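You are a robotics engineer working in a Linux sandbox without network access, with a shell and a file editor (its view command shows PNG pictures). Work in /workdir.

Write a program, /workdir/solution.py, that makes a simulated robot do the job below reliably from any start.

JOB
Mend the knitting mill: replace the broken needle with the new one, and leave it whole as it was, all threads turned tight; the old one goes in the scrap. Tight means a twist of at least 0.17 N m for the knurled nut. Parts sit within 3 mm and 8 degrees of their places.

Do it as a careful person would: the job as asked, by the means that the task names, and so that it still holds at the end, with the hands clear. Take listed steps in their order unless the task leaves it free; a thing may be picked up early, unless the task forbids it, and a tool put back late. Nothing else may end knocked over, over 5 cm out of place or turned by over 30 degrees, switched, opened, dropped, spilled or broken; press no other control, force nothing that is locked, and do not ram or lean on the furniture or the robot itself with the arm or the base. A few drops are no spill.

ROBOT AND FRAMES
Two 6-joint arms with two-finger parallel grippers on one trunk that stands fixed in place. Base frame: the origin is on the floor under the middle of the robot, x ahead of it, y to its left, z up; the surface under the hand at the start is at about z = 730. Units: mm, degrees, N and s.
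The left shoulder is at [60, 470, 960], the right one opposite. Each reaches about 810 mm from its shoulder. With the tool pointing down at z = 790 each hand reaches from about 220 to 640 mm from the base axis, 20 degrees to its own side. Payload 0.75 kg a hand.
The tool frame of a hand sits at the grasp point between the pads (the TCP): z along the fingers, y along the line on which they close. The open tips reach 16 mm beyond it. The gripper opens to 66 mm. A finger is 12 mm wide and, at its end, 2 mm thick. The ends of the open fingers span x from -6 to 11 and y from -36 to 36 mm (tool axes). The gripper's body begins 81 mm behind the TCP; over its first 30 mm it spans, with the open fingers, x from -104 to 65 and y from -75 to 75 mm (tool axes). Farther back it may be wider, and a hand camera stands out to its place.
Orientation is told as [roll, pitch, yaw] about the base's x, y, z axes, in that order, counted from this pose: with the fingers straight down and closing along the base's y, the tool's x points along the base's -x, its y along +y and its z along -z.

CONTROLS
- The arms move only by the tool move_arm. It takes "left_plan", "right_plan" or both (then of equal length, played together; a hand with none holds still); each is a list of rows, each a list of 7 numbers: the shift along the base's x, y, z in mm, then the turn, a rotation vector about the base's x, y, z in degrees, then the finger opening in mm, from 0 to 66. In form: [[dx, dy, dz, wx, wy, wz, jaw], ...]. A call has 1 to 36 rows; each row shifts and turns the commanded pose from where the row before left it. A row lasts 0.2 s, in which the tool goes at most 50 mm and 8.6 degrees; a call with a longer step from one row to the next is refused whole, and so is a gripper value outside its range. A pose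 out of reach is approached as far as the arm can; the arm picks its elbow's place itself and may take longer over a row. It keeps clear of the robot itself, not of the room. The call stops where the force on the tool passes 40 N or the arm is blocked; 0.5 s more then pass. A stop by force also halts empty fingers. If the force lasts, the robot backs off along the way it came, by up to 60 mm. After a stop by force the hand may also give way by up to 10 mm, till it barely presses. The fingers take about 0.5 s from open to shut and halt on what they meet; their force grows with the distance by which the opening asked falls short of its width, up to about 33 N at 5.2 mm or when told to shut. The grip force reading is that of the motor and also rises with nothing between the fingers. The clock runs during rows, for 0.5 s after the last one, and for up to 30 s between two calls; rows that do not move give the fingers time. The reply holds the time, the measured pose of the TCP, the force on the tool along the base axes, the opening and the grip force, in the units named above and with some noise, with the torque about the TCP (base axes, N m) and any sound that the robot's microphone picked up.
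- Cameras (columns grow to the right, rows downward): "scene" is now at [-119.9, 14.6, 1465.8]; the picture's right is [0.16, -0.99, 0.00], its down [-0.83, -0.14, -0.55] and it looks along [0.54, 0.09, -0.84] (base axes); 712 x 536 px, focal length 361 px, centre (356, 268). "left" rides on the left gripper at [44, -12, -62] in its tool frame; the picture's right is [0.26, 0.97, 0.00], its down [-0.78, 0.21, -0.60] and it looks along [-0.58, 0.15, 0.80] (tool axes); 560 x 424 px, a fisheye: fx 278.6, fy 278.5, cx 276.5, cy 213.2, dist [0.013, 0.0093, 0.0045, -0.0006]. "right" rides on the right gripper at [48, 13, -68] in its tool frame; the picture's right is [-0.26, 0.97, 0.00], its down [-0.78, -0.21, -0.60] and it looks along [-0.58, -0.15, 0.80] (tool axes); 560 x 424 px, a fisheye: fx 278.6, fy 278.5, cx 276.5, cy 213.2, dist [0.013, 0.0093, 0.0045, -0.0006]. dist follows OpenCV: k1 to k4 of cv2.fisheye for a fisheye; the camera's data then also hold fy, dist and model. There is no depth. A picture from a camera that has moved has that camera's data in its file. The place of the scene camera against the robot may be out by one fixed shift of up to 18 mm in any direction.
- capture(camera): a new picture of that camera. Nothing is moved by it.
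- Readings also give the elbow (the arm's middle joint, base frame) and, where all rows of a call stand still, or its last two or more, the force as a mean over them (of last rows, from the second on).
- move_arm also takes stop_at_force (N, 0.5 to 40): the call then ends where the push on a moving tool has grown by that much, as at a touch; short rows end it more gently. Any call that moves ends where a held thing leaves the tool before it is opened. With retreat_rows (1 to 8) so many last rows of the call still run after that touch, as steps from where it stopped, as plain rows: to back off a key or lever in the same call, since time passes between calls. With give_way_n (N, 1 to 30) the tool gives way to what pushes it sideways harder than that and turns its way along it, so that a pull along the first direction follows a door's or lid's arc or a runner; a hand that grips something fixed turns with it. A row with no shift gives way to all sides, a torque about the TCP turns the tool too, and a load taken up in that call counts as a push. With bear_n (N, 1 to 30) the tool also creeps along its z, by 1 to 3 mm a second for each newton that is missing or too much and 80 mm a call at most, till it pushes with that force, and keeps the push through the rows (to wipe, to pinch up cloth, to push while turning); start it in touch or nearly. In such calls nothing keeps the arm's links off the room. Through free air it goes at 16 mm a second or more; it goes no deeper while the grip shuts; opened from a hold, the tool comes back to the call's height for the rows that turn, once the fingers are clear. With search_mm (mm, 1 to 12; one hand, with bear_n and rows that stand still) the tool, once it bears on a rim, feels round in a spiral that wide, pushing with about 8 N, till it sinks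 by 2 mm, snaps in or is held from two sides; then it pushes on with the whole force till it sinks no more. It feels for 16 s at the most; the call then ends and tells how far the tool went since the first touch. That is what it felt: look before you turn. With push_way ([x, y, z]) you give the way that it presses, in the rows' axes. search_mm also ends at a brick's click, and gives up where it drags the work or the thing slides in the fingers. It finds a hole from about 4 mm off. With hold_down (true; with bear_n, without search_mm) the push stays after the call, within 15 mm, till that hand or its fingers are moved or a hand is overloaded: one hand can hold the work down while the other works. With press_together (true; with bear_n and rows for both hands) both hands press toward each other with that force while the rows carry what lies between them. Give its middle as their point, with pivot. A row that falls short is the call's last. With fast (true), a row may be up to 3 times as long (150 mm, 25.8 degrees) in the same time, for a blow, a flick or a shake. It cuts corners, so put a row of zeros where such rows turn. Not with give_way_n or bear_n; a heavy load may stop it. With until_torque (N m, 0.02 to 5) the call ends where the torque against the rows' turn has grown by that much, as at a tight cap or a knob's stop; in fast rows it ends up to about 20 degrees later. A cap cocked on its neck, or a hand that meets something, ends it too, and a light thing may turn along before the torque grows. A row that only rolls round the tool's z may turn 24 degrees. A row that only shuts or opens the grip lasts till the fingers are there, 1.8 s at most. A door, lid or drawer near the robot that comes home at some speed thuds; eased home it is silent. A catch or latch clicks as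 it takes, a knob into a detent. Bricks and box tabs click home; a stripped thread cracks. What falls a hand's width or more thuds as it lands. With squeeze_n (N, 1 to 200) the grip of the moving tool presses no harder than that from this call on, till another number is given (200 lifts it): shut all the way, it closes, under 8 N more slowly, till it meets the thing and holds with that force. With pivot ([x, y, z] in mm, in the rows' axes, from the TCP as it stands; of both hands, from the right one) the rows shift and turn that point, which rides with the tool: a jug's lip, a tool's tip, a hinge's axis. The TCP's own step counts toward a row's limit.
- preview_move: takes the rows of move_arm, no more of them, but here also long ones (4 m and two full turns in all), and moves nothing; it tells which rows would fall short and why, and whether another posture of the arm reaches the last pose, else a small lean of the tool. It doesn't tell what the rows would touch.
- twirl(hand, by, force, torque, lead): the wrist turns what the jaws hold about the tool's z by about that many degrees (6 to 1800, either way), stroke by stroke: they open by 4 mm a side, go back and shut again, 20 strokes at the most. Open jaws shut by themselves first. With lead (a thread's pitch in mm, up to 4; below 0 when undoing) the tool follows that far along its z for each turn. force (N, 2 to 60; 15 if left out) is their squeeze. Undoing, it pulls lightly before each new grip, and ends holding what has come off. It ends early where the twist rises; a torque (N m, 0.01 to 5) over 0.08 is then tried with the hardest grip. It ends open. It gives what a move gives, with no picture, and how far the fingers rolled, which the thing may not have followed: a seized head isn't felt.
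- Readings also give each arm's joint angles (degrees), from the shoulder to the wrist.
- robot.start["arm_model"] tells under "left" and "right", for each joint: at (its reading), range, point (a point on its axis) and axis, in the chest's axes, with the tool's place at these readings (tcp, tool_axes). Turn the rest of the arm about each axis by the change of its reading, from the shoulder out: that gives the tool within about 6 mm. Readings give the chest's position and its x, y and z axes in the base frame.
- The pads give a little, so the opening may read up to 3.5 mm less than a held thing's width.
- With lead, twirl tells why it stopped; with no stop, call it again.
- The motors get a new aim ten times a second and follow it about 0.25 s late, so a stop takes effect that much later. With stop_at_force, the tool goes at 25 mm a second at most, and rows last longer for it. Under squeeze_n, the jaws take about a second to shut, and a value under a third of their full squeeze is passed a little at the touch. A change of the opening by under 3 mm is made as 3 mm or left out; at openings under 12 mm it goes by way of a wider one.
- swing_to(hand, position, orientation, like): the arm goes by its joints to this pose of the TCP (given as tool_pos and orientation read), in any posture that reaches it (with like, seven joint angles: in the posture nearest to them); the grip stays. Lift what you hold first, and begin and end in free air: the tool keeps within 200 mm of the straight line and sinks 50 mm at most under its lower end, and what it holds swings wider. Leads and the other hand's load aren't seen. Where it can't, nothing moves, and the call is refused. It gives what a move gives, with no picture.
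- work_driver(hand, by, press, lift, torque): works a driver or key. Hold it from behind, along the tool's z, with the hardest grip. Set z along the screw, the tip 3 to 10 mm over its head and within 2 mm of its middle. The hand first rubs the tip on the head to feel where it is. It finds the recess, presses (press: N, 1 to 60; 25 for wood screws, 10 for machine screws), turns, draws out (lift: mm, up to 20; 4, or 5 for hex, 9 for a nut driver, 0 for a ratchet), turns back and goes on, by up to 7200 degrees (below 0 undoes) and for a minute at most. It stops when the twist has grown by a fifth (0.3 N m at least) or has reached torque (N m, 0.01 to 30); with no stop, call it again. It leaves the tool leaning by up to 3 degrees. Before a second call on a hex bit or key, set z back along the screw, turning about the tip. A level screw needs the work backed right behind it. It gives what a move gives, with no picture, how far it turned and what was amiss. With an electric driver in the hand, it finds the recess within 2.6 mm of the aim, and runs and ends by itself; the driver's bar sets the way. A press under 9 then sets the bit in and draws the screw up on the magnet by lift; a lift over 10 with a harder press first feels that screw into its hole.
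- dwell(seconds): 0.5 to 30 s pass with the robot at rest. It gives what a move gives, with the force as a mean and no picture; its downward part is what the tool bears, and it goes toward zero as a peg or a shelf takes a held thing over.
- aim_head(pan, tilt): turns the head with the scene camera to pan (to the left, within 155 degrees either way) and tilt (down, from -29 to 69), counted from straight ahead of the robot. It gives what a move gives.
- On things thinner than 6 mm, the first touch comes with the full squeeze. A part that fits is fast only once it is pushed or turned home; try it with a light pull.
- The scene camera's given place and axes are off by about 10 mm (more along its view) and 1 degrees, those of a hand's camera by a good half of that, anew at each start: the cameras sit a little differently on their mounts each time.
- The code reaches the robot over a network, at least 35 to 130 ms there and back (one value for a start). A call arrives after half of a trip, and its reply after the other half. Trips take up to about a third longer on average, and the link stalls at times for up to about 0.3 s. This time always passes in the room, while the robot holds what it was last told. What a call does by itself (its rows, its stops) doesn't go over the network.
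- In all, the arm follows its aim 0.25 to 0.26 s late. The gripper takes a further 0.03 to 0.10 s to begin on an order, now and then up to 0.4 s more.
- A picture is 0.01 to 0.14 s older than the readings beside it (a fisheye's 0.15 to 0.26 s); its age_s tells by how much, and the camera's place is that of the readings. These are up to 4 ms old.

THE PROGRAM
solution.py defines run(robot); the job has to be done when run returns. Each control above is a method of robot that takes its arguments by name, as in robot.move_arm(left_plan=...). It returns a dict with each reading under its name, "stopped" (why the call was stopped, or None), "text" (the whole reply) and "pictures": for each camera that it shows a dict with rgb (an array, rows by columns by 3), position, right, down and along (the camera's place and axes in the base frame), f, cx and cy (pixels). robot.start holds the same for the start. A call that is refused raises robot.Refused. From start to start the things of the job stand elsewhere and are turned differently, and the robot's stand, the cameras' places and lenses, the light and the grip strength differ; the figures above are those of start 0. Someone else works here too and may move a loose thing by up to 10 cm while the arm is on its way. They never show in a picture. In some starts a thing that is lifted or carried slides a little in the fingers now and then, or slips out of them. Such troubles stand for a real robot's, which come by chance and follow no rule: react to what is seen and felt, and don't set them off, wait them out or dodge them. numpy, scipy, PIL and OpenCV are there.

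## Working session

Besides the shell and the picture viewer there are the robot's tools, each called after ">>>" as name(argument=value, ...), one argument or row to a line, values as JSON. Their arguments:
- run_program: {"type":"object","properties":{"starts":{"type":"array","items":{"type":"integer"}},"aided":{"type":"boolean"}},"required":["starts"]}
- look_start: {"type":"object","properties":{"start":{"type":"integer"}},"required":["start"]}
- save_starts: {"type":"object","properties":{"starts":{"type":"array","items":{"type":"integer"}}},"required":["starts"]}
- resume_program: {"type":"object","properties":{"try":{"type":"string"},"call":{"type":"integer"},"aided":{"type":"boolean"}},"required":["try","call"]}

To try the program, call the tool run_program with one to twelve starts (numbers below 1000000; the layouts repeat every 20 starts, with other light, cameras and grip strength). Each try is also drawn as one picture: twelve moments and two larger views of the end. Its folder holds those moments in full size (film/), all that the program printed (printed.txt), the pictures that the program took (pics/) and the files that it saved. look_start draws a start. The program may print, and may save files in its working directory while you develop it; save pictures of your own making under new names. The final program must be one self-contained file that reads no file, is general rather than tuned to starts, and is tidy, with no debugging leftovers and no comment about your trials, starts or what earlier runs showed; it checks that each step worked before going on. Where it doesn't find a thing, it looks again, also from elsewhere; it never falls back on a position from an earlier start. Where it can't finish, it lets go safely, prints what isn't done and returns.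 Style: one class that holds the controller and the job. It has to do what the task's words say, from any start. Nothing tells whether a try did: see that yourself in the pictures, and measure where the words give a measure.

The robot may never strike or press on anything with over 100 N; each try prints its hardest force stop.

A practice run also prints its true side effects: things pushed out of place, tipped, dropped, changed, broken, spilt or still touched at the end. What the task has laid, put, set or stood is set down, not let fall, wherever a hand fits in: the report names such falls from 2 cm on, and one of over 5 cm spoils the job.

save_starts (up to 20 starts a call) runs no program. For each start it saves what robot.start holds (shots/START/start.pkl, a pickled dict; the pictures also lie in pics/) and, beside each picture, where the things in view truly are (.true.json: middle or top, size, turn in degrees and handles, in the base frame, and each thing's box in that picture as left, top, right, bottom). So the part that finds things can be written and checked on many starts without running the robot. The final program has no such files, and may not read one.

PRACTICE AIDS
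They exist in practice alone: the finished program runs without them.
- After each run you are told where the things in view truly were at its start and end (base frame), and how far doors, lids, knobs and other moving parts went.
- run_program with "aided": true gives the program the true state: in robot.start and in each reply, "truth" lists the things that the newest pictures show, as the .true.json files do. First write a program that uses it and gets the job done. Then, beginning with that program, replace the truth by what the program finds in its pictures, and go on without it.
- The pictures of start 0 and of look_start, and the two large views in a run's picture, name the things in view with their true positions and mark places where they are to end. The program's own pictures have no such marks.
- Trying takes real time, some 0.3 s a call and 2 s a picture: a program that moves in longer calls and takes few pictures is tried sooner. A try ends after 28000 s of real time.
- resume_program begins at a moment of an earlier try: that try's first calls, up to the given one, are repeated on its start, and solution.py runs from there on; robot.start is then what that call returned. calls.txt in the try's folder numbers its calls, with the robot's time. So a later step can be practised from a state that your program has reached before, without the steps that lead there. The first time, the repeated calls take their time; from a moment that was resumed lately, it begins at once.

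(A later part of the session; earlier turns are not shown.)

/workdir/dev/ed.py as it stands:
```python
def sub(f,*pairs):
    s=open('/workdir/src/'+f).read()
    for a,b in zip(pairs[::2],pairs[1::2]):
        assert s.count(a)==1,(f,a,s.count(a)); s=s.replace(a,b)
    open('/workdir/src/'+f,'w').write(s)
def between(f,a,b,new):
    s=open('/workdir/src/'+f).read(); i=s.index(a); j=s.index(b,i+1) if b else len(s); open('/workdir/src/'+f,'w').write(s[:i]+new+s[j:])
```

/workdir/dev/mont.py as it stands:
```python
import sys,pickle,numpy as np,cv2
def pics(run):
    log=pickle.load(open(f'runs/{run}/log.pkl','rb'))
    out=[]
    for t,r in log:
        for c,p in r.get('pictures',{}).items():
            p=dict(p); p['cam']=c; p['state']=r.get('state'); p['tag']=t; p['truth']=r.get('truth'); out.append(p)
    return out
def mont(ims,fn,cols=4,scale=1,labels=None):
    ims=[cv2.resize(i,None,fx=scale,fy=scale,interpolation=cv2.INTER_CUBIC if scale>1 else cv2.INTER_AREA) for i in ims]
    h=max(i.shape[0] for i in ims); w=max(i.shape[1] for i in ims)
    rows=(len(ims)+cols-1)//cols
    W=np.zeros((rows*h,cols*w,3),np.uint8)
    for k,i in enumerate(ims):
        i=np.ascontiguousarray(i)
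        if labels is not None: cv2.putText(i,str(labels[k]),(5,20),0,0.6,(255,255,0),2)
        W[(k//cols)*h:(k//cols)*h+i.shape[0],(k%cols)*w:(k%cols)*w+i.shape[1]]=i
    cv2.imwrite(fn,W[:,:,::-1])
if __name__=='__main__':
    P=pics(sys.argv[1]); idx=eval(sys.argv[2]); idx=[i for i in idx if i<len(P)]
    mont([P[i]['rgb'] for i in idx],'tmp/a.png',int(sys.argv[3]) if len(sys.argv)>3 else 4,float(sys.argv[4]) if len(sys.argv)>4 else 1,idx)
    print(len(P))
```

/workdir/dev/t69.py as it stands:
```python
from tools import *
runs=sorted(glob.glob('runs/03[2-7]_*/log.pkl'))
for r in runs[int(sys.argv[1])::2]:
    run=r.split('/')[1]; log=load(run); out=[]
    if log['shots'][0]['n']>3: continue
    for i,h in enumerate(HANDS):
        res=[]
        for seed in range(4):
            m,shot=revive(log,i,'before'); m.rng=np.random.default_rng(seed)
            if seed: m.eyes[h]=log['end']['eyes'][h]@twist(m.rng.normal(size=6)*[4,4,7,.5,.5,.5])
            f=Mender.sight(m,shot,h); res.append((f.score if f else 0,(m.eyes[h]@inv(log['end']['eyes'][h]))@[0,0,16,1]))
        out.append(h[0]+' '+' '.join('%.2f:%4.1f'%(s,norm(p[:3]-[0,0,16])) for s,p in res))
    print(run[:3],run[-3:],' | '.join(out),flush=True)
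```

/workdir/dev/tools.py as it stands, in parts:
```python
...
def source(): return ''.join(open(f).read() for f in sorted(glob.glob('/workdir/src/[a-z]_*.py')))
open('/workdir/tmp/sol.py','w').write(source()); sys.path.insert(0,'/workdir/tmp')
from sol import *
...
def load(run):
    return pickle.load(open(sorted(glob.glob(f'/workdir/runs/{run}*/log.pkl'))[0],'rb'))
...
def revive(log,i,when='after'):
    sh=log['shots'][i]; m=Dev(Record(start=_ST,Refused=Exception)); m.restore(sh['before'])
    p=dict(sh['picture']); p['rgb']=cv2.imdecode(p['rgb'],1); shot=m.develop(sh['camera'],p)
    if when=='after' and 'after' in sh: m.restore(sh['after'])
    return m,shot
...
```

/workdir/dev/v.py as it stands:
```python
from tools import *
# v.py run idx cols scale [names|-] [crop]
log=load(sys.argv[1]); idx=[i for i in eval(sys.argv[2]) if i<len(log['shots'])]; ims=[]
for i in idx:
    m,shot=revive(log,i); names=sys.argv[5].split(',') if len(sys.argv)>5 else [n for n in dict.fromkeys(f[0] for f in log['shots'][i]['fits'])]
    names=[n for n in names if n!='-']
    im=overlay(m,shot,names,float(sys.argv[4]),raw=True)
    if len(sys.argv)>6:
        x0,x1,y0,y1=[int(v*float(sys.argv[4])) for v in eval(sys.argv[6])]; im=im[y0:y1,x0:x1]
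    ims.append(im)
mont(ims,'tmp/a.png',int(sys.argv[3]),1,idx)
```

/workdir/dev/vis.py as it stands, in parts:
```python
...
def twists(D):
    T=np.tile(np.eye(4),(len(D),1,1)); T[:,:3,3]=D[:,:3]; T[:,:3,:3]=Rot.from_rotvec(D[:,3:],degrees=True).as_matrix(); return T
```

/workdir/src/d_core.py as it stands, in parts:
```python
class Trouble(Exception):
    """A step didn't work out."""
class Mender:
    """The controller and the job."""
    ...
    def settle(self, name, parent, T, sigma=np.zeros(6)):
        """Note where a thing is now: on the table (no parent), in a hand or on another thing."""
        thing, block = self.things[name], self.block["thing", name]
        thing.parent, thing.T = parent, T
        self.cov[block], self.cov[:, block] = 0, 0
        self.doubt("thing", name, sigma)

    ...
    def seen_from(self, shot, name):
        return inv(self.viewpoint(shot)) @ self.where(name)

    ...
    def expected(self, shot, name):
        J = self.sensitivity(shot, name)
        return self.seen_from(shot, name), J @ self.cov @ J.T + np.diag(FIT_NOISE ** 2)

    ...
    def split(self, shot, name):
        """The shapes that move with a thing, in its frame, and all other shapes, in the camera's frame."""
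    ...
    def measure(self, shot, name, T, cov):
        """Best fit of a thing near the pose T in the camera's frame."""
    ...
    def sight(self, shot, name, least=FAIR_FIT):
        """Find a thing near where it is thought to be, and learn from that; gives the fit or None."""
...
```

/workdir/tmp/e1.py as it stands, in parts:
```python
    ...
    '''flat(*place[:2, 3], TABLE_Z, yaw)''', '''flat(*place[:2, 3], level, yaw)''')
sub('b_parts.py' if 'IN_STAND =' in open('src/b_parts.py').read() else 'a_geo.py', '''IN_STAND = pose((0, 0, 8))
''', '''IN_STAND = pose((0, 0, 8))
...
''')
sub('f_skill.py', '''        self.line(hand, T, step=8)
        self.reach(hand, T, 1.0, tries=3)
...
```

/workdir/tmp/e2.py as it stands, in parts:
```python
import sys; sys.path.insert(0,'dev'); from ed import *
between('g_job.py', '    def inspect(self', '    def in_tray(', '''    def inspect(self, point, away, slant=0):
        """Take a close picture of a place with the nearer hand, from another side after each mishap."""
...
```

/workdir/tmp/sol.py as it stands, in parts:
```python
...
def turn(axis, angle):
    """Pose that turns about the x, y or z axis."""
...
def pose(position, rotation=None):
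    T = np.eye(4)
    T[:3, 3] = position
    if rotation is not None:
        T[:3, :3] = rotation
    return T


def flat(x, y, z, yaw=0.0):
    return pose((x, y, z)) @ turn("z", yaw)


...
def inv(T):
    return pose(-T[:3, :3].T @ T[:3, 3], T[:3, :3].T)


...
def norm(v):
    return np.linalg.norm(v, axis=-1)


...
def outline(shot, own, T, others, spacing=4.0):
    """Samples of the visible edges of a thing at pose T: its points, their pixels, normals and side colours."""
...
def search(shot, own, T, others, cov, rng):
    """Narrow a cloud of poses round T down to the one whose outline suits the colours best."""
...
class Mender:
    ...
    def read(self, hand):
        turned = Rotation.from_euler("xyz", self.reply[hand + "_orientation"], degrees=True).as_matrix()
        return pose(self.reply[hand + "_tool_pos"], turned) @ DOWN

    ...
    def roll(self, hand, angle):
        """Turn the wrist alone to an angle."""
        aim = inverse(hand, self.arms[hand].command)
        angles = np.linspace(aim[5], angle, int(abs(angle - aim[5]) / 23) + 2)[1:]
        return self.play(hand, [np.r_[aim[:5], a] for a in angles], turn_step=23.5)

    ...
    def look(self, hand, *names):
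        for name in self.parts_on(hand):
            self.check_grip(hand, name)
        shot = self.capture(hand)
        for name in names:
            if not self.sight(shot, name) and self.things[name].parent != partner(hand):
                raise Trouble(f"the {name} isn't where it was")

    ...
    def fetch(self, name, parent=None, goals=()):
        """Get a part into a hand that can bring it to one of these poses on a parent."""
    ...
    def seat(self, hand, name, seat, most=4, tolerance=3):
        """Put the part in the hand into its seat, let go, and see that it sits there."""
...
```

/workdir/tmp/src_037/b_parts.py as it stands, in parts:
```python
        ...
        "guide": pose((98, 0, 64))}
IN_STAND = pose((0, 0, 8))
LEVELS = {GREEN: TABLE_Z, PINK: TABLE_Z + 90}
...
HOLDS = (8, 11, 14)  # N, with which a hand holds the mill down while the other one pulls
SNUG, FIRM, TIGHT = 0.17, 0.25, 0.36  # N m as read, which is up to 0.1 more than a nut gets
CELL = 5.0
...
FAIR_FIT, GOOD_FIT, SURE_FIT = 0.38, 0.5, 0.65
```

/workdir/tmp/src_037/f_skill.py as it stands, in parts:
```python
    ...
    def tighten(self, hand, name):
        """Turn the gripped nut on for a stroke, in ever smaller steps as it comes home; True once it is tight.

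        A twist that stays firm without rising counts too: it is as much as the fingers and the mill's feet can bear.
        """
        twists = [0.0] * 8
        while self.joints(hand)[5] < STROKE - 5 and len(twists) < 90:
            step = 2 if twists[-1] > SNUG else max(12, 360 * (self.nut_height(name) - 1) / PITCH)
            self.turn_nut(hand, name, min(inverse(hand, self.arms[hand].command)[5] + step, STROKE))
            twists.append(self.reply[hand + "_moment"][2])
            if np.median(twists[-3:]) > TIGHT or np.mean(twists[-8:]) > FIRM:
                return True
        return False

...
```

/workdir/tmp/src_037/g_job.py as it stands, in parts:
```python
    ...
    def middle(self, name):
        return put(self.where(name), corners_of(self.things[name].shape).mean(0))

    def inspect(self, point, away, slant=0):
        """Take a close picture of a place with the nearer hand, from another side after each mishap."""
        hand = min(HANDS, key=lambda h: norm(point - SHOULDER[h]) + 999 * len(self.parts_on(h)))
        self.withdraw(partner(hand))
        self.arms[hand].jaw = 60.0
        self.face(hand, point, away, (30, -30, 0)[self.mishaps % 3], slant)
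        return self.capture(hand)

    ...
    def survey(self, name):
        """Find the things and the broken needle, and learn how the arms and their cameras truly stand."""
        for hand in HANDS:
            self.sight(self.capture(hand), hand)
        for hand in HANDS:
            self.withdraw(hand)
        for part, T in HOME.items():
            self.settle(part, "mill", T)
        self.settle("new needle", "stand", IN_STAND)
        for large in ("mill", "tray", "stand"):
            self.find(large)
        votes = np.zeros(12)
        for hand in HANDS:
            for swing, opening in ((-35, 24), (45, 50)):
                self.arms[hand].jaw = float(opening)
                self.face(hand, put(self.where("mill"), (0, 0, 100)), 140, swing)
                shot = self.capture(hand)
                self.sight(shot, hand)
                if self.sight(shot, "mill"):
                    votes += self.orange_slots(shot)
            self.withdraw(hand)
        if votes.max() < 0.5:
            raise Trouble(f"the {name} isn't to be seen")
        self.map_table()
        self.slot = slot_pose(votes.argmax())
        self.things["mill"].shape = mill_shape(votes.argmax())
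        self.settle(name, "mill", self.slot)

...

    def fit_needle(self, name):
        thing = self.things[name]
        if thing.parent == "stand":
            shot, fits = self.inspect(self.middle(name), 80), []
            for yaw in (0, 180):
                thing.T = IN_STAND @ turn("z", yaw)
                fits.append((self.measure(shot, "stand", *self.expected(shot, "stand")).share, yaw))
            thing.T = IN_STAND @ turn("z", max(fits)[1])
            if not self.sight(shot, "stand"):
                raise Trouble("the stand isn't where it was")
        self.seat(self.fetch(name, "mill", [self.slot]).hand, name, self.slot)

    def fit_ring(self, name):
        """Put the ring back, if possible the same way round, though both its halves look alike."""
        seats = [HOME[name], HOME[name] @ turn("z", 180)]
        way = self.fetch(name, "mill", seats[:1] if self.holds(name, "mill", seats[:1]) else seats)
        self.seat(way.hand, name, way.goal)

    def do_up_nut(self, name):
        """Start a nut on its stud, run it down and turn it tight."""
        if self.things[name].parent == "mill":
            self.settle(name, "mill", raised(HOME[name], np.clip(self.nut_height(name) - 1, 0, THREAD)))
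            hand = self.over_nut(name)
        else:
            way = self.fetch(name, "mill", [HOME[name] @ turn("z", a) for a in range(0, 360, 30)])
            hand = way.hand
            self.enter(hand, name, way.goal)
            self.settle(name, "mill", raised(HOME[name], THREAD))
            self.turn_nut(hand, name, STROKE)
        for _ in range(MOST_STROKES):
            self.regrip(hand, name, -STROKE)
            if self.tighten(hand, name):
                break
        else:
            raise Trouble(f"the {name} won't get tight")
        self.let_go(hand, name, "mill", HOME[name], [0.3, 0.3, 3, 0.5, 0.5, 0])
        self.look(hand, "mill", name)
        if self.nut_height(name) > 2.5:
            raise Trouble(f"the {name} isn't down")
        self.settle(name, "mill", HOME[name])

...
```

```bash
cd /workdir && python - <<'EOF'
s=open('dev/tools.py').read()
s=s.replace("open('/workdir/tmp/sol.py','w').write(source()); sys.path","if open('/workdir/tmp/sol.py').read()!=source(): open('/workdir/tmp/sol%d'%os.getpid(),'w').write(source()); os.replace('/workdir/tmp/sol%d'%os.getpid(),'/workdir/tmp/sol.py')\nsys.path")
open('dev/tools.py','w').write(s)
EOF
sed -i "s/03\[2-7\]/03[4-7]/" dev/t69.py
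(python dev/t69.py 0 > tmp/o0.txt 2>&1 &  python dev/t69.py 1 > tmp/o1.txt 2>&1; wait); sort tmp/o0.txt tmp/o1.txt | cut -c1-220
```

```text
034 200 l 0.66: 0.1 0.66: 0.1 0.67: 0.1 0.66: 0.1 | r 0.69: 0.1 0.69: 0.1 0.69: 0.1 0.69: 0.1
034 202 l 0.78: 0.1 0.78: 0.1 0.78: 0.1 0.78: 0.1 | r 0.71: 0.1 0.71: 0.1 0.72: 0.1 0.71: 0.1
034 205 l 0.69: 0.2 0.70: 0.2 0.70: 0.2 0.69: 0.2 | r 0.67: 0.1 0.67: 0.1 0.67: 0.1 0.67: 0.1
034 208 l 0.73: 7.0 0.73: 7.0 0.73: 6.9 0.73: 7.0 | r 0.64: 0.1 0.64: 0.1 0.64: 0.1 0.64: 0.1
034 212 l 0.66: 0.1 0.67: 0.1 0.67: 0.1 0.67: 0.1 | r 0.67: 0.2 0.67: 0.3 0.67: 0.3 0.67: 0.3
034 214 l 0.80: 0.1 0.79: 0.1 0.79: 0.0 0.80: 0.1 | r 0.73: 0.2 0.73: 0.2 0.73: 0.2 0.73: 0.2
034 218 l 0.73: 0.2 0.73: 0.2 0.73: 0.2 0.73: 0.2 | r 0.69: 0.2 0.69: 0.2 0.69: 0.2 0.69: 0.2
035 200 l 0.66: 0.1 0.66: 0.1 0.67: 0.1 0.66: 0.1 | r 0.69: 0.0 0.69: 0.0 0.69: 0.0 0.69: 0.1
035 212 l 0.66: 0.2 0.67: 0.2 0.68: 0.3 0.67: 0.1 | r 0.67: 0.2 0.67: 0.2 0.67: 0.2 0.67: 0.2
036 300 l 0.77: 0.1 0.76: 0.1 0.76: 0.2 0.77: 0.1 | r 0.72: 0.2 0.72: 0.2 0.72: 0.1 0.72: 0.2
036 301 l 0.66: 0.3 0.66: 0.3 0.66: 0.3 0.66: 0.3 | r 0.77: 0.3 0.77: 0.3 0.77: 0.3 0.77: 0.3
036 302 l 0.72: 0.0 0.72: 0.0 0.72: 0.1 0.72: 0.0 | r 0.71: 0.1 0.71: 0.1 0.71: 0.1 0.71: 0.1
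036 303 l 0.67: 0.1 0.68: 0.1 0.68: 0.2 0.67: 0.1 | r 0.68: 0.3 0.68: 0.2 0.68: 0.2 0.68: 0.3
036 304 l 0.77: 0.2 0.77: 0.1 0.77: 0.1 0.77: 0.2 | r 0.68: 0.2 0.68: 0.2 0.68: 0.2 0.68: 0.2
036 305 l 0.71: 0.1 0.71: 0.1 0.71: 0.2 0.71: 0.1 | r 0.71: 0.3 0.71: 0.2 0.71: 0.3 0.71: 0.3
036 306 l 0.74: 0.1 0.74: 0.2 0.73: 0.2 0.73: 0.2 | r 0.74: 0.2 0.74: 0.2 0.74: 0.2 0.74: 0.2
036 307 l 0.66: 0.1 0.66: 0.1 0.66: 0.1 0.66: 0.0 | r 0.63: 0.2 0.63: 0.2 0.63: 0.2 0.63: 0.3
036 308 l 0.71: 0.1 0.71: 0.1 0.71: 0.0 0.70: 0.1 | r 0.69: 0.1 0.68: 0.1 0.68: 0.1 0.68: 0.1
036 309 l 0.70: 0.1 0.70: 0.1 0.70: 0.1 0.70: 0.1 | r 0.68: 0.4 0.68: 0.4 0.67: 0.4 0.68: 0.4
036 310 l 0.70: 0.1 0.70: 0.0 0.70: 0.1 0.70: 0.0 | r 0.65: 0.1 0.65: 0.1 0.65: 0.1 0.65: 0.1
036 311 l 0.70: 0.1 0.70: 0.2 0.70: 0.2 0.71: 0.1 | r 0.71: 0.1 0.71: 0.1 0.71: 0.1 0.71: 0.1
037 312 l 0.68: 6.0 0.68: 6.0 0.69: 6.0 0.68: 6.0 | r 0.66: 0.2 0.66: 0.2 0.66: 0.2 0.66: 0.2
037 313 l 0.65: 0.1 0.65: 0.1 0.66: 0.1 0.66: 0.1 | r 0.70: 0.1 0.70: 0.1 0.69: 0.1 0.70: 0.1
037 314 l 0.73: 0.1 0.73: 0.1 0.74: 0.1 0.73: 0.1 | r 0.66: 0.2 0.66: 0.1 0.66: 0.1 0.67: 0.2
037 315 l 0.69: 0.1 0.69: 0.1 0.69: 0.2 0.69: 0.1 | r 0.62: 0.1 0.62: 0.1 0.62: 0.1 0.62: 0.1
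037 316 l 0.76: 0.1 0.77: 0.1 0.77: 0.2 0.76: 0.1 | r 0.72: 0.1 0.73: 0.1 0.73: 0.1 0.73: 0.1
037 317 l 0.72: 0.1 0.72: 0.1 0.72: 0.2 0.72: 0.1 | r 0.63: 0.1 0.63: 0.1 0.63: 0.1 0.63: 0.1
037 318 l 0.68: 7.0 0.68: 7.0 0.68: 6.9 0.68: 7.0 | r 0.70: 0.1 0.70: 0.1 0.70: 0.1 0.70: 0.1
037 319 l 0.68: 0.1 0.68: 0.1 0.68: 0.1 0.68: 0.1 | r 0.63: 0.1 0.63: 0.1 0.63: 0.1 0.63: 0.1
037 322 l 0.76: 0.1 0.76: 0.1 0.76: 0.1 0.76: 0.1 | r 0.70: 0.1 0.70: 0.1 0.70: 0.1 0.70: 0.1
037 327 l 0.70: 0.1 0.70: 0.1 0.70: 0.1 0.70: 0.1 | r 0.71: 0.0 0.71: 0.0 0.71: 0.1 0.71: 0.0
037 331 l 0.66: 0.1 0.66: 0.1 0.65: 0.1 0.66: 0.1 | r 0.75: 0.1 0.75: 0.1 0.75: 0.1 0.75: 0.1
037 342 l 0.75: 0.1 0.75: 0.1 0.75: 0.2 0.75: 0.1 | r 0.72: 0.0 0.72: 0.1 0.72: 0.1 0.72: 0.1
```

```bash
cd /workdir && python - <<'EOF'
import sys; sys.path.insert(0,'dev')
from ed import *
between('g_job.py','    def fit_needle(self, name):','    def fit_ring(self, name):','''    def tell_front(self, name):
        """Find out which way the needle faces in its stand, whose two ends look alike."""
        seats = [IN_STAND, IN_STAND @ turn("z", 180)]
        for slant in (0, 24, 48):
            shot, shares = self.inspect(self.middle(name), 80, slant), []
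            if not self.sight(shot, "stand"):
                raise Trouble("the stand isn't where it was")
            for T in seats:
                self.settle(name, "stand", T, [0.5, 0.5, 0.5, 1, 1, 1])
                shares.append(self.measure(shot, name, *self.expected(shot, name)).share)
            if max(shares) > max(min(shares), SURE_FIT) + 0.15:
                return self.settle(name, "stand", seats[np.argmax(shares)])
        raise Trouble(f"the front of the {name} isn't to be made out")

    def fit_needle(self, name):
        if self.things[name].parent == "stand":
            self.tell_front(name)
        self.seat(self.fetch(name, "mill", [self.slot]).hand, name, self.slot)

''')
sub('g_job.py','''        self.settle("new needle", "stand", IN_STAND)
''','''        self.settle("new needle", "stand", IN_STAND[0])
        self.things["new needle"].seats = [("stand", T) for T in IN_STAND]
''','''        seats = [IN_STAND, IN_STAND @ turn("z", 180)]
        for slant''','''        for slant''','''            for T in seats:
                self.settle(name, "stand"''','''            for T in IN_STAND:
                self.settle(name, "stand"''','seats[np.argmax(shares)]','IN_STAND[np.argmax(shares)]')
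sub('b_parts.py','IN_STAND = pose((0, 0, 8))','IN_STAND = [flat(0, 0, 8, yaw) for yaw in (0, 180)]')
EOF
grep -n "IN_STAND" src/*.py dev/*.py | cut -c1-160; grep -n "def tell_front" -A22 src/g_job.py | tail -9; grep -n "TROUBLE" -B14 -A8 runs/037_start319/notes.txt | cut -c1-150;  grep -n "TROUBLE" -B5 -A12 runs/037_start331/notes.txt | cut -c1-200
```

```text
src/b_parts.py:180:IN_STAND = [flat(0, 0, 8, yaw) for yaw in (0, 180)]
src/g_job.py:107:        self.settle("new needle", "stand", IN_STAND[0])
src/g_job.py:108:        self.things["new needle"].seats = [("stand", T) for T in IN_STAND]
src/g_job.py:191:            for T in IN_STAND:
src/g_job.py:195:                return self.settle(name, "stand", IN_STAND[np.argmax(shares)])
dev/f1.py:10:    v.m.things['new needle'].parent,v.m.things['new needle'].T='stand',IN_STAND
dev/s7.py:23:    m.settle('new needle','stand',IN_STAND,np.zeros(6))
dev/t37.py:24:        m.things['new needle'].T=IN_STAND@turn('z',yaw); print(L,'new',plan(m,'new needle','mill',[m.slot]))
dev/tools.py:46:    m.settle('new needle','stand',IN_STAND,np.zeros(6))
dev/x1.py:24:        th.T = IN_STAND @ turn("z", yaw); fits.append((m.measure(shot, "stand", *m.expected(shot, "stand")).share, yaw))
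dev/x1.py:25:    th.T = IN_STAND @ turn("z", max(fits)[1]); m.sight(shot,'stand')
199-        if self.things[name].parent == "stand":
200-            self.tell_front(name)
201-        self.seat(self.fetch(name, "mill", [self.slot]).hand, name, self.slot)
202-
203-    def fit_ring(self, name):
204-        """Put the ring back, if possible the same way round, though both its halves look alike."""
205-        seats = [HOME[name], HOME[name] @ turn("z", 180)]
206-        way = self.fetch(name, "mill", seats[:1] if self.holds(name, "mill", seats[:1]) else seats)
207-        self.seat(way.hand, name, way.goal)
250-532 1641   sink 0.0 [ 0.4 -0.2 17.5 -0.1 -0.4 -0. ] [-1.5, 3.2, 2.9]
251-533 1643   sink 0.0 [ 0.5 -0.2 16.3  0.1  0.   0.3] [-15.3, 17.7, 1.3]
252-534 1647   sink 2.0 [ 0.1  0.5  8.1 -0.2  0.   0.1] [5.2, -6.6, 6.4]
253-534 1647 sink guide (1, 2, 20) [ 0.1  0.5  8.1 -0.2  0.   0.1]
254-535 1651   sink 0.0 [ 0.9  0.1  0.9  0.1 -0.3 -0. ] [4.7, -5.0, 7.8]
255-539 1659 pic 80 left mill True 0.82 0.85 [ 0.2 -0.1  0.1 -0.1 -0.   0. ]
256-539 1660 pic 80 left guide True 0.96 0.9 [-0.4 -0.5  1.8 -0.5 -0.2 -0.5]
257-541 1663 pic 81 left mill True 0.78 0.83 [-0.3 -0.3  0.  -0.   0.   0. ]
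258-543 1666   press left 0 [103.9  -2.2 129.8] [-2.1, 1.8, 5.5]
259-544 1670   press left 4 [102.2  -1.4 129.1] [8.1, -9.0, 18.0]
260-545 1675   press left 6 [102.4  -1.4 129.1] [-10.1, 9.8, 13.2]
261-546 1679   press left 8 [102.6  -1.4 129.1] [-9.8, 9.3, 18.1]
262-547 1682   ! move_arm ['t: 994.1', 'stops so far: 1, the hardest at 40 N', 'stopped in row 4 (left hand): the force on the tool passed its limit a
263-547 1682   press left 10 [103.5  -2.3 129.9] [-6.2, 6.4, -1.7]
264:550 1691 TROUBLE Trouble("the guide won't snap home") ['fit_guide', 'snap_home']
265-550 1691 == mark trouble t 1001.3
266-551 1692 pic 82 scene mill True 0.84 0.81 [-0.8  0.6 -0.1  0.1 -0.1 -0.1]
267-551 1692 pic 82 scene tray True 0.88 0.95 [ 0.1 -0.5 -0.5  0.   0.  -0. ]
268-551 1692 pic 82 scene stand True 0.77 1.02 [-0.2  0.2 -0.1  0.  -0.  -0. ]
269-553 1696 pic 83 left mill True 0.81 0.78 [ 0.5  0.4  0.7 -0.1 -0.  -0.1]
270-553 1696 pic 83 left guide True 0.96 0.97 [ 0.4  0.3  0.7  0.3 -0.3 -0.4]
271-553 1696 == mark recovered t 1006.3
272-555 1699 pic 84 left mill True 0.84 0.86 [-0.1 -0.3 -0.   0.  -0.   0. ]
152-273  818 pic 49 left mill True 0.83 0.67 [ 0.1 -0.5  0.3 -0.1 -0.1  0. ]
153-273  818 pic 49 left ring True 0.86 0.68 [ 0.2 -0.4  0.5  0.2 -0.4  0.2]
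154-273  818 == mark fit_ring ring t 530.9
155-273  818 grip left left nut [  0.   0.  24.  -0.  -0. -60.] [-44.  30. 111.  -0.  39.  11.]
156-275  822 pic 50 left left nut False 0.0 0.0 [ 0.  0.  0. -0.  0.  0.]
157:275  822 TROUBLE Trouble("the left nut isn't where it was") ['do_up_nut', 'fetch', 'pick_up', 'grip', 'grip', 'close_in', 'look']
158-275  822 == mark trouble t 535.4
159-277  826 pic 51 scene mill True 0.87 0.8 [ 0.7  0.2 -0.3 -0.   0.   0.2]
160-277  826 pic 51 scene tray True 0.72 0.9 [-0.3 -0.3 -0.3  0.   0.  -0. ]
161-277  826 pic 51 scene stand True 0.71 1.02 [-0.4  0.2 -0.1  0.  -0.  -0. ]
162-279  831 pic 52 left spot left nut True [289. 210. 730.  -0.  -0.  -7.]
163-281  835 pic 53 left spot left nut True [290. 209. 730.  -0.   0.  -9.]
164-281  835 == mark recovered t 547.2
165-281  835 grip left left nut [  0.   0.  24.  -0.  -0. -30.] [-49.  26. 121.   0.  33. -10.]
166-283  838 pic 54 left left nut True 0.84 0.7 [-0.   0.2  0.1 -0.  -0.  -1.5]
167-287  843   draw -0.0 [-0.9  1.2  4.4  0.2  0.2 -0.1] [6.5, -8.8, -10.5] 21.2
168-288  844   draw -0.0 [-0.1  0.7  9.3  0.1  0.   0.2] [-3.0, 1.9, -9.4] 21.2
169-291  851 pic 55 left mill True 0.74 0.74 [ 0.8  0.3 -0.1  0.  -0.   0.1]
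```

```bash
cd /workdir && sed -i "s/'stand',IN_STAND,np/'stand',IN_STAND[0],np/" dev/tools.py && sed -n 272,290p runs/037_start319/notes.txt | cut -c1-150; python - <<'EOF'
import sys,glob; sys.path.insert(0,'dev')
from tools import *
for run in ('037_start331','037_start318'):
    log=load(run)
    for tag,n,st in log['marks']:
        t=st['things']['left nut']; r=st['things']['ring']; 
        if t.T is not None and t.parent is None: print(run,tag,n,t.T[:3,3].round(0),'ring',r.parent,r.T[:3,3].round(0),'tray',st['things']['tray'].T[:2,3].round(0))
EOF
for r in runs/03[567]_*; do echo -n "${r: -3}:"; awk '/mark do_up_nut right/{f=1} f&&/ press /{printf " %s",$5} END{printf " | "}' $r/notes.txt; done
```

```text
555 1699 pic 84 left mill True 0.84 0.86 [-0.1 -0.3 -0.   0.  -0.   0. ]
558 1703   press left 0 [103.4  -0.3 129.1] [0.3, -1.7, 6.2]
559 1707   press left 4 [102.7   0.1 128. ] [3.6, -1.4, 15.1]
560 1712   press left 6 [102.2   0.1 128.1] [-6.1, 8.0, 16.1]
561 1716   press left 8 [102.3   0.2 128.1] [-6.3, 8.6, 18.4]
562 1720   press left 10 [101.5   0.3 128.4] [-6.5, 8.4, 22.7]
563 1725   press left 12 [102.4   0.4 128.2] [4.7, -3.0, 26.3]
564 1729   ! move_arm ['t: 1022.8', 'heard: snap', 'stops so far: 1, the hardest at 40 N']
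564 1729   press left 14 [102.    0.3 128. ] [7.1, -4.9, 30.5]
568 1740 pic 85 left mill True 0.79 0.8 [ 0.1 -0.  -0.3 -0.   0.   0.1]
568 1740 pic 85 left guide True 0.91 0.99 [ 0.3  0.2 -0.6  0.3 -0.3 -0.1]
568 1740 == mark fit_guide guide t 1034.0
037_start331 undo_nut left nut 113 [340. 200. 730.] ring mill [ 0.  0. 84.] tray [467. 319.]
037_start331 undo_nut right nut 170 [341. 199. 730.] ring mill [ 0.  0. 84.] tray [467. 318.]
037_start331 take_ring_off ring 199 [340. 199. 730.] ring None [463. 117. 730.] tray [467. 318.]
037_start331 scrap_needle old needle 218 [341. 199. 730.] ring None [464. 116. 730.] tray [469. 316.]
037_start331 fit_needle new needle 247 [341. 199. 730.] ring None [464. 116. 730.] tray [469. 317.]
037_start331 fit_ring ring 273 [341. 199. 730.] ring mill [ 0.  0. 84.] tray [469. 316.]
037_start331 trouble 275 [341. 199. 730.] ring mill [ 0.  0. 84.] tray [469. 316.]
037_start331 recovered 281 [290. 209. 730.] ring mill [ 0.  0. 84.] tray [469. 316.]
037_start318 undo_nut left nut 168 [ 402. -218.  730.] ring mill [ 0.  0. 84.] tray [494. 260.]
037_start318 undo_nut right nut 219 [ 402. -219.  730.] ring mill [ 0.  0. 84.] tray [494. 260.]
037_start318 take_ring_off ring 248 [ 402. -219.  730.] ring None [358. 121. 730.] tray [494. 260.]
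037_start318 scrap_needle old needle 270 [ 402. -219.  730.] ring None [358. 121. 730.] tray [484. 262.]
037_start318 trouble 285 [ 402. -218.  730.] ring None [358. 121. 730.] tray [484. 261.]
037_start318 recovered 291 [ 403. -218.  730.] ring None [357. 121. 730.] tray [496. 259.]
037_start318 fit_needle new needle 321 [ 403. -218.  730.] ring None [357. 121. 730.] tray [497. 259.]
037_start318 fit_ring ring 350 [ 402. -218.  730.] ring mill [ 0.  0. 84.] tray [496. 260.]
200: | 201: | 202: | 205: | 207: | 208: | 209: | 212: | 214: 0 4 | 215: | 218: 0 4 6 8 | 219: | 300: 0 4 6 8 | 301: 0 4 6 8 | 302: 0 4 | 303: 0 4 6 | 304: 0 4 6 | 305: 0 4 6 8 10 | 306: 0 4 | 307: 0 4 6 | 308: 0 4 6 8 10 | 309: 0 4 6 | 310: 0 4 6 | 311: 0 4 6 | 312: 0 4 | 313: 0 4 6 | 314: 0 4 | 315: 0 4 6 8 | 316: 0 4 6 | 317: 0 4 | 318: 0 4 | 319: 0 4 6 8 10 0 4 6 8 10 12 14 | 322: 0 4 6 8 10 12 14 | 327: 0 4 6 8 | 331: 0 4 6 8 10 12 | 342: 0 4 | 
```

```bash
cd /workdir && grep -n "TROUBLE.*left nut" -A7 runs/037_start318/notes.txt | cut -c1-130; python - <<'EOF'
import sys,glob; sys.path.insert(0,'dev')
from tools import *
for run,rng in (('037_start331',range(30,51)),('037_start318',range(50,68))):
    log=load(run); out=[]
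    for i in rng:
        m,shot=revive(log,i)
        if m.things['left nut'].T is None or m.things['left nut'].parent: continue
        T,cov=m.expected(shot,'left nut'); own,others=m.split(shot,'left nut'); e=outline(shot,own,T,others)
        if (e.a!=e.b).sum()<8: continue
        f=Mender.measure(m,shot,'left nut',T,cov); out.append('%d(n%d %s):%.2f'%(i,log['shots'][i]['n'],shot.camera[0],f.share))
    print(run,' '.join(out))
EOF
```

```text
242:450 1412 TROUBLE Trouble("the left nut isn't where it was") ['do_up_nut', 'look']
243-450 1412 == mark trouble t 825.7
244-454 1420 pic 78 scene mill True 0.85 0.78 [ 0.2 -0.4  0.2 -0.   0.  -0.3]
245-454 1420 pic 78 scene tray True 0.86 0.98 [ 0.1 -0.2 -0.3  0.   0.  -0. ]
246-454 1420 pic 78 scene stand True 0.82 1.04 [-0.1 -0.1 -0.1  0.  -0.   0. ]
247-456 1424 pic 79 left mill True 0.77 0.68 [-2.1 -1.6  0.9 -0.2  0.1  0. ]
248-456 1424 pic 79 left left nut True 0.93 0.8 [-0.1 -0.3 -0.9  0.2 -0.1 -0. ]
249-456 1424 == mark recovered t 842.6
037_start331 33(n173 l):0.96 34(n182 l):1.00 35(n187 l):0.97 36(n192 l):0.88 37(n199 l):0.72 38(n201 l):1.00 43(n236 r):0.97 44(n238 r):0.92 45(n247 r):0.97 46(n250 l):0.71 47(n260 l):0.78 48(n264 l):0.90 49(n273 l):0.96 50(n275 l):0.00
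037_start318 51(n250 l):0.94 57(n291 s):0.29 64(n335 l):0.17 66(n350 l):0.21 67(n353 r):0.90
```

```bash
cd /workdir && sed -n 238,258p runs/037_start318/notes.txt | cut -c1-200; python dev/v.py 037_start318 "[77,79,82]" 3 1.1 "left nut"; grep -h "nut True\|nut False" runs/03[67]*/notes.txt | grep -v spot | awk '{print $9}' | sort -n | head -20 | tr '\n' ' '
```

```text
434 1363 pic 76 right mill True 0.63 0.6 [-0.2 -0.   0.1  0.   0.  -0.1]
437 1371   roll at [  0.7  94.1 114.3] 21.6 -154:0.09 -142:0.11 -130:0.20 -128:0.26 -126:0.27 -124:0.29 -122:0.29 -120:0.23 -119:0.26 -117:0.28
450 1411 pic 77 right mill True 0.72 0.58 [-0.1 -0.1 -0.1 -0.   0.  -0. ]
450 1412 pic 77 right left nut False 0.38 0.49 [ 0.  0.  0. -0.  0.  0.]
450 1412 TROUBLE Trouble("the left nut isn't where it was") ['do_up_nut', 'look']
450 1412 == mark trouble t 825.7
454 1420 pic 78 scene mill True 0.85 0.78 [ 0.2 -0.4  0.2 -0.   0.  -0.3]
454 1420 pic 78 scene tray True 0.86 0.98 [ 0.1 -0.2 -0.3  0.   0.  -0. ]
454 1420 pic 78 scene stand True 0.82 1.04 [-0.1 -0.1 -0.1  0.  -0.   0. ]
456 1424 pic 79 left mill True 0.77 0.68 [-2.1 -1.6  0.9 -0.2  0.1  0. ]
456 1424 pic 79 left left nut True 0.93 0.8 [-0.1 -0.3 -0.9  0.2 -0.1 -0. ]
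456 1424 == mark recovered t 842.6
456 1424 grip left left nut [  0.   0.  24.  -0.  -0. -60.] [-70.  34.  82.   0.  64. -45.]
458 1429 pic 80 left mill True 0.77 0.66 [ 2.4  1.  -0.6  0.1 -0.   0.6]
464 1435   reach grip False 3 [-0.8 -0.9 -0.1] [ 0.3 -1.   0.9 -0.2 -0.  -0.1]
470 1452 pic 81 left mill True 0.78 0.66 [-8.6  5.6  0.3 -0.   0.  -2.4]
473 1460 pic 82 right mill True 0.84 0.74 [-1.8 -1.  -1.2 -0.2  0.2 -0.1]
477 1466 pic 83 right mill True 0.65 0.55 [-0.   0.2  0.9  0.1 -0.1 -0. ]
480 1474   roll at [  1.3  94.1 112.9] 21.6 -154:0.44 -152:0.27 -150:0.29 -148:0.35 -146:0.46 -145:0.47
489 1504 pic 84 right mill True 0.71 0.66 [-7.8 -4.3 -0.1 -0.   0.  -7.1]
489 1504 pic 84 right left nut True 0.57 0.67 [ 0.1  0.2 -1.3 -0.1  0.1 -0. ]
0.0 0.38 0.55 0.57 0.65 0.66 0.67 0.68 0.68 0.69 0.7 0.7 0.7 0.7 0.7 0.71 0.72 0.73 0.73 0.73 
```

View /workdir/tmp/a.png

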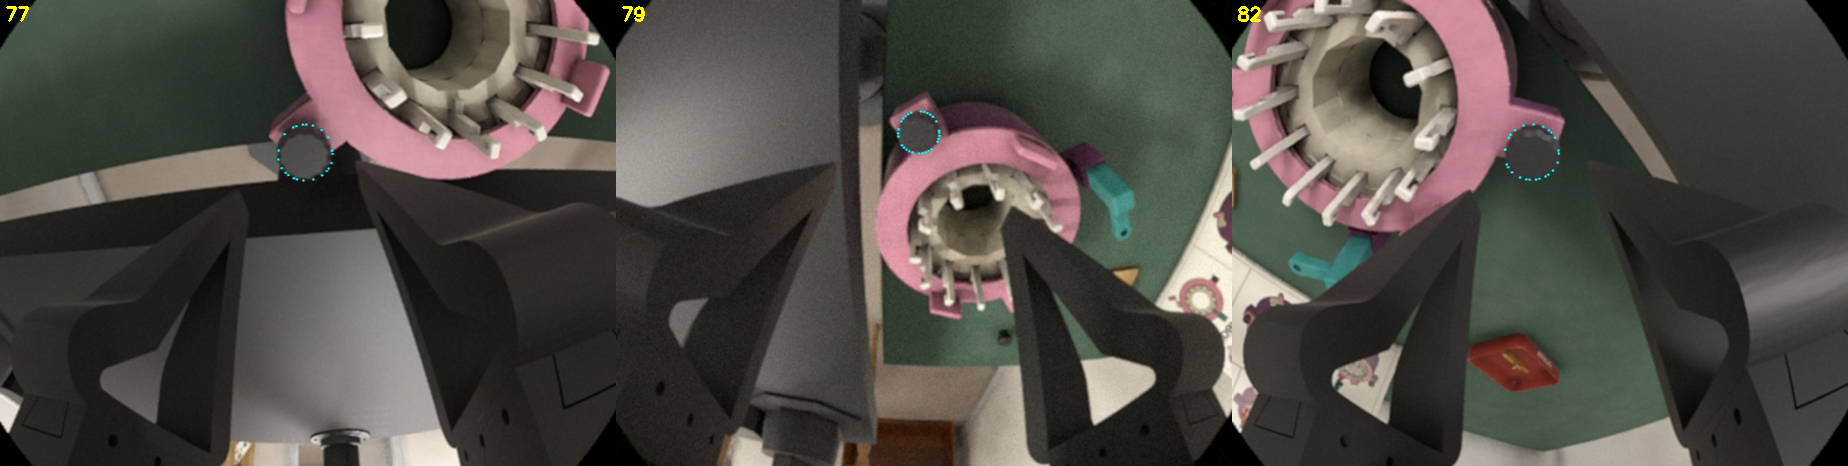

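```bash
cd /workdir && python - <<'EOF'
import sys; sys.path.insert(0,'dev')
from ed import *
sub('g_job.py','''[0.3, 0.3, 3, 0.5, 0.5, 0])
        self.look(hand, "mill", name)''','''[0.3, 0.3, 3, 0.5, 0.5, 0])
        self.roll(hand, 0)
        self.look(hand, "mill", name)''')
EOF
cat > dev/t70.py <<'EOF'
import glob,re,sys
for f in sorted(glob.glob('runs/'+sys.argv[1]+'*/notes.txt')):
    L=open(f).read().split('\n')
    for k,l in enumerate(L):
        if 'mark do_up_nut' in l:
            j=max(i for i in range(k) if ' roll at' in L[i]); seq=re.findall(r'(-?\d+):(-?[\d.]+)',L[j])
            j0=max(i for i in range(j) if ' roll at' in L[i]); base=[float(b) for a,b in re.findall(r'(-?\d+):(-?[\d.]+)',L[j0])]
            s=next(i for i,(a,b) in enumerate(seq) if float(b)>0.17 and (i+1==len(seq) or float(seq[i+1][1])>0.17))
            mv=re.search(r'\[(.*)\]',L[j+1]).group(1).split()
            print(f[14:17],l.split()[5][0],'base %.2f'%(sum(base)/len(base)),'turn %2d'%(int(seq[-1][0])-int(seq[s][0])),' '.join(b[2:] for a,b in seq[max(s-1,0):]),'| mill',mv[0],mv[1],mv[5])
EOF
python dev/t70.py 03[67]
```

```text
300 l base 0.06 turn  6 14 27 36 38 37 | mill 0. 0.6 -0.7
300 r base 0.07 turn 10 14 25 26 35 34 33 42 | mill 0.3 0.8 0.
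301 l base 0.03 turn 13 10 25 34 32 34 26 34 19 | mill 0.5 0.5 0.2
301 r base 0.03 turn 21 02 30 23 26 35 33 17 41 | mill -0.1 -0.6 -0.7
302 l base 0.07 turn 12 12 20 30 28 34 29 30 27 | mill -1.3 0.9 0.5
302 r base 0.02 turn 12 15 31 26 27 27 26 34 39 | mill -0.5 0.2 0.
303 l base 0.07 turn  9 07 27 36 34 31 39 39 | mill 0.2 0.1 0.1
303 r base 0.06 turn  9 14 31 34 30 35 39 41 | mill 0.3 -0.5 -0.3
304 l base 0.04 turn  6 17 33 35 41 38 | mill 0.2 -0.8 -0.5
304 r base 0.06 turn 11 16 23 26 20 31 37 27 39 | mill -0.3 -0.5 -0.2
305 l base 0.05 turn  7 08 31 32 33 39 38 | mill 0.1 0. 0.1
305 r base 0.05 turn 12 11 32 25 29 34 28 28 25 | mill -0.5 -0. 0.4
306 l base 0.07 turn  2 15 37 42 | mill 0.6 0.4 -0.
306 r base 0.06 turn  8 17 28 28 33 37 46 | mill -0.4 0.5 -1.
307 l base 0.05 turn 13 22 20 24 20 32 36 32 37 | mill -0.1 0.4 -0.
307 r base 0.06 turn 13 05 20 22 19 22 29 31 32 30 | mill -0.3 -0.1 -0.4
308 l base 0.06 turn 14 07 22 20 26 29 28 30 30 35 | mill 0.4 0.4 -0.1
308 r base 0.05 turn  9 22 29 30 30 39 37 | mill -0.3 -0.9 -0.3
309 l base 0.06 turn 12 20 22 22 36 29 45 34 | mill -0.5 -0.5 -0.2
309 r base 0.05 turn 13 09 21 19 25 28 28 29 35 34 | mill -0. 0.3 -0.1
310 l base 0.05 turn  4 16 37 31 38 | mill 0.6 0.8 0.3
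310 r base 0.05 turn  3 10 27 40 40 | mill -0. -0. -0.3
311 l base 0.07 turn 10 10 22 29 33 35 39 35 | mill -0.3 0. -0.2
311 r base 0.04 turn 12 15 28 26 31 30 37 25 40 | mill 0.1 -0.6 -0.4
312 l base 0.05 turn  9 21 19 33 34 37 43 | mill 0.5 1.4 0.8
312 r base 0.03 turn 11 12 29 27 31 31 27 35 35 | mill -0.4 -0.4 0.2
313 l base 0.07 turn 10 11 19 32 35 27 37 40 | mill 0.4 -0.3 -0.1
313 r base 0.06 turn 12 11 28 26 30 33 33 37 36 | mill -0.3 -0.1 -0.8
314 l base 0.06 turn 10 15 27 33 26 27 31 32 | mill 1.6 0.4 -0.8
314 r base 0.07 turn 15 11 20 20 20 22 25 27 32 31 28 | mill -0.4 -0.1 -0.3
315 l base 0.03 turn  3 16 33 40 42 | mill 0.8 0.2 -0.1
315 r base 0.09 turn 12 09 18 21 26 28 30 32 37 | mill -0.7 0.4 0.3
316 l base 0.06 turn  7 30 30 33 43 47 | mill 0.6 0.5 0.5
316 r base 0.08 turn 14 19 23 25 23 32 31 31 35 | mill -0.5 -0.1 -0.6
317 l base 0.06 turn  2 17 38 43 | mill -0.8 0.1 -0.1
317 r base 0.08 turn  4 32 37 39 | mill 0.2 0.5 -0.1
318 l base 0.23 turn  9 44 27 29 35 46 47 | mill -7.8 -4.3 -7.1
318 r base 0.09 turn 13 05 18 29 22 28 22 40 33 26 | mill -0.4 0.1 0.4
319 l base 0.04 turn  6 31 32 38 42 | mill -0.1 -0.5 0.3
319 r base 0.05 turn 12 12 21 28 31 30 33 28 31 | mill 0. -1.3 -0.3
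322 l base 0.06 turn  7 15 32 33 42 35 41 | mill 0.1 -0.4 -0.2
322 r base 0.03 turn 11 17 19 29 30 38 32 33 29 | mill -0.5 0.3 0.1
327 l base 0.06 turn  8 14 34 32 35 48 50 | mill -0.3 0.3 0.5
327 r base 0.04 turn  9 13 25 30 35 32 31 30 | mill 0.1 -1. 0.1
331 l base 0.04 turn 18 07 20 18 19 22 22 27 24 33 35 38 | mill 0.8 0.1 -0.9
331 r base 0.02 turn  4 17 40 32 37 | mill -1.1 0.3 -0.7
342 l base 0.05 turn 10 17 35 29 29 31 34 39 | mill 0.7 0.2 -0.8
342 r base 0.06 turn 13 07 22 19 30 27 29 34 31 34 | mill -0.3 0.5 -0.2
```

```bash
cd /workdir && python - <<'EOF'
import sys; sys.path.insert(0,'dev')
from ed import *
sub('f_skill.py','        twists = [0.0] * 8\n','        twists = [0.0] * max(TIGHT)\n',
'if np.median(twists[-3:]) > TIGHT or np.mean(twists[-8:]) > FIRM:','if any(np.mean(twists[-steps:]) > least for steps, least in TIGHT.items()):')
sub('b_parts.py','SNUG, FIRM, TIGHT = 0.17, 0.25, 0.36  # N m as read, which is up to 0.1 more than a nut gets',
'''SNUG = 0.17  # N m as read, which with the wrist's friction is up to 0.1 more than a nut gets
TIGHT = {3: 0.35, 8: 0.29, 12: 0.25}  # N m as read, on average over so many steps''')
EOF
grep -n "IN_STAND\|FIRM" dev/mock.py; timeout 570 python dev/mock.py 2 19 2>&1 | tail -8 | cut -c1-200; python dev/unused.py; awk 'length>120' src/*.py
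```

```text
197   19 TROUBLE Trouble("the front of the new needle isn't to be made out") ['fit_needle', 'tell_front']
207   19 TROUBLE Trouble("the front of the new needle isn't to be made out") ['fit_needle', 'tell_front']
217   19 TROUBLE Trouble("the front of the new needle isn't to be made out") ['fit_needle', 'tell_front']
227   20 TROUBLE Trouble("the front of the new needle isn't to be made out") ['fit_needle', 'tell_front']
237   20 TROUBLE Trouble("the front of the new needle isn't to be made out") ['fit_needle', 'tell_front']
247   20 TROUBLE Trouble("the front of the new needle isn't to be made out") ['fit_needle', 'tell_front']
257   20 TROUBLE Trouble("the front of the new needle isn't to be made out") ['fit_needle', 'tell_front']
267   21 TROUBLE Trouble("the front of the new needle isn't to be made out") ['fit_needle', 'tell_front']
unused def run
unused def __init__
undefined set()
```

```bash
cd /workdir && cat > dev/t66.py <<'EOF'
from tools import *
runs=sorted(glob.glob('runs/03[4567]_*/log.pkl'))
for r in runs[int(sys.argv[1])::2]:
    run=r.split('/')[1]; log=load(run)
    n0=[x[1] for x in log['marks'] if x[0].startswith('scrap_needle')]
    n1=[x[1] for x in log['marks'] if x[0].startswith('fit_needle')]
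    if not n0 or not n1: continue
    out=[]
    for i,sh in enumerate(log['shots']):
        if not (n0[0]<sh['n']<=n1[0]) or sh['camera']=='scene' or 'after' not in sh: continue
        m,shot=revive(log,i); th=m.things['new needle']
        if th.T is None or th.parent!='stand': continue
        T0=th.T.copy(); res=[]
        e=inv(m.seen_from(shot,'new needle'))[:3,3]-[0,0,31]
        for yaw in (0,180):
            m.settle('new needle',th.parent,T0@turn('z',yaw),[.5,.5,.5,1,1,1])
            f=Mender.measure(m,shot,'new needle',*m.expected(shot,'new needle')); res.append((f.share,f.score,f.count))
        out.append('az %4.0f el %2.0f %.2f/%.2f %.2f/%.2f %3d/%3d'%(np.degrees(np.arctan2(e[1],e[0])),np.degrees(np.arctan2(norm(e[:2]),e[2])),res[0][0],res[1][0],res[0][1],res[1][1],res[0][2],res[1][2]))
    print(run[-3:],' | '.join(out),flush=True)
EOF
(python dev/t66.py 0 > tmp/o0.txt 2>&1 &  python dev/t66.py 1 > tmp/o1.txt 2>&1; wait); sort -k3 -n tmp/o0.txt tmp/o1.txt | cut -c1-220
```

```text
304 az  -94 el 15 1.00/0.71 1.27/0.77  43/ 29 | az   -8 el 43 0.95/0.73 1.02/0.87  81/ 60
303 az  -86 el 22 0.98/0.67 1.01/0.69  46/ 22 | az  -99 el 24 0.99/0.73 0.95/0.53  82/ 56
212 az  -73 el 25 1.00/0.71 1.06/0.65  59/ 41 | az   68 el 17 1.00/0.68 0.95/0.69  83/ 55
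305 az  -63 el 25 1.00/0.65 1.10/0.72  61/ 37 | az   -6 el 42 1.00/0.90 0.92/0.83  92/ 81
306 az  -57 el 17 1.00/0.69 1.29/0.94  56/ 34 | az  -10 el 43 0.96/0.70 0.96/0.80  79/ 54
312 az  -57 el 13 1.00/0.70 1.24/0.87  30/ 23 | az   65 el 18 0.90/0.67 0.91/0.67  73/ 52
317 az  -57 el 14 1.00/0.79 1.17/0.94  55/ 34 | az  -10 el 41 0.93/0.67 0.89/0.74  83/ 55
218 az  -53 el 14 1.00/0.78 1.34/0.99  44/ 31 | az -102 el 18 0.99/0.72 1.08/0.60  83/ 59 | az  -51 el 14 0.15/0.09 -0.00/-0.01   8/  4 | az  -52 el 14 0.15/0.07 -0.00/-0.01   8/  3 | az  -50 el 14 0.15/0.07 0.01/0.01   
300 az  -53 el 12 1.00/0.62 1.26/0.85  22/ 15 | az   78 el 16 0.93/0.67 0.91/0.69  81/ 56
309 az  -53 el 14 1.00/0.76 1.16/0.92  48/ 28 | az   -5 el 40 0.98/0.93 0.94/0.83  86/ 65
310 az  -50 el 26 1.00/0.66 1.10/0.76  56/ 33 | az   89 el 26 0.90/0.66 0.76/0.45  80/ 59
314 az  -50 el 15 0.98/0.73 1.12/0.90  47/ 32 | az   -9 el 42 0.99/0.82 0.89/0.78  80/ 63
331 az  -48 el 11 0.95/0.57 1.26/0.83  18/  8 | az   -9 el 37 0.96/0.80 1.03/0.88  90/ 71
313 az  -45 el 26 0.98/0.62 1.12/0.77  56/ 32 | az -114 el 14 0.98/0.68 1.24/0.79  52/ 39
307 az  -42 el 12 1.00/0.62 1.17/0.91  25/ 10 | az   -6 el 38 0.99/0.91 0.91/0.82  89/ 79
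214 az  -41 el 12 0.97/0.71 1.35/0.99  33/ 17 | az   -4 el 38 0.90/0.88 1.00/0.93  57/ 50 | az  -40 el 13 0.11/0.03 -0.00/-0.02   5/  1 | az  -41 el 14 0.07/0.09 -0.00/-0.02   3/  3 | az  -41 el 13 0.11/0.11 0.00/-0.01  
327 az  -41 el 12 0.93/0.63 1.22/0.88  27/ 12 | az   -4 el 37 0.98/0.98 0.93/0.88  58/ 53
308 az  -40 el 12 0.96/0.65 1.30/0.88  25/ 13 | az   74 el 17 0.99/0.69 0.98/0.68  85/ 55
315 az  -40 el 24 0.98/0.62 1.17/0.82  54/ 30 | az  -11 el 32 0.95/0.72 1.05/0.90  81/ 58
316 az  -39 el 13 1.00/0.65 1.32/1.05  35/ 15 | az   71 el 18 0.99/0.69 0.96/0.70  76/ 52
302 az  -37 el 14 1.00/0.85 1.27/1.10  42/ 28 | az -105 el 18 0.97/0.78 1.10/0.69  72/ 62
311 az  -35 el 12 0.94/0.65 1.21/0.93  29/ 13 | az   -5 el 40 1.00/0.96 0.91/0.80  89/ 71
319 az  -33 el 12 0.96/0.67 1.27/0.93  23/ 12 | az  -97 el 24 0.97/0.69 0.92/0.48  59/ 54
322 az  -33 el 13 0.97/0.69 1.27/0.98  33/ 18 | az -102 el 17 0.99/0.78 1.08/0.63  71/ 58
342 az  -33 el 15 1.00/0.73 1.27/1.05  53/ 33 | az -100 el 20 0.94/0.78 1.04/0.63  67/ 56
301 az  -15 el 14 1.00/0.91 1.33/1.32  40/ 21 | az   81 el 33 0.97/0.67 0.83/0.43  83/ 59
318 az  101 el 15 0.76/0.98 0.90/1.23  31/ 44 | az   78 el 26 0.71/1.00 0.56/0.96  65/ 90
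```

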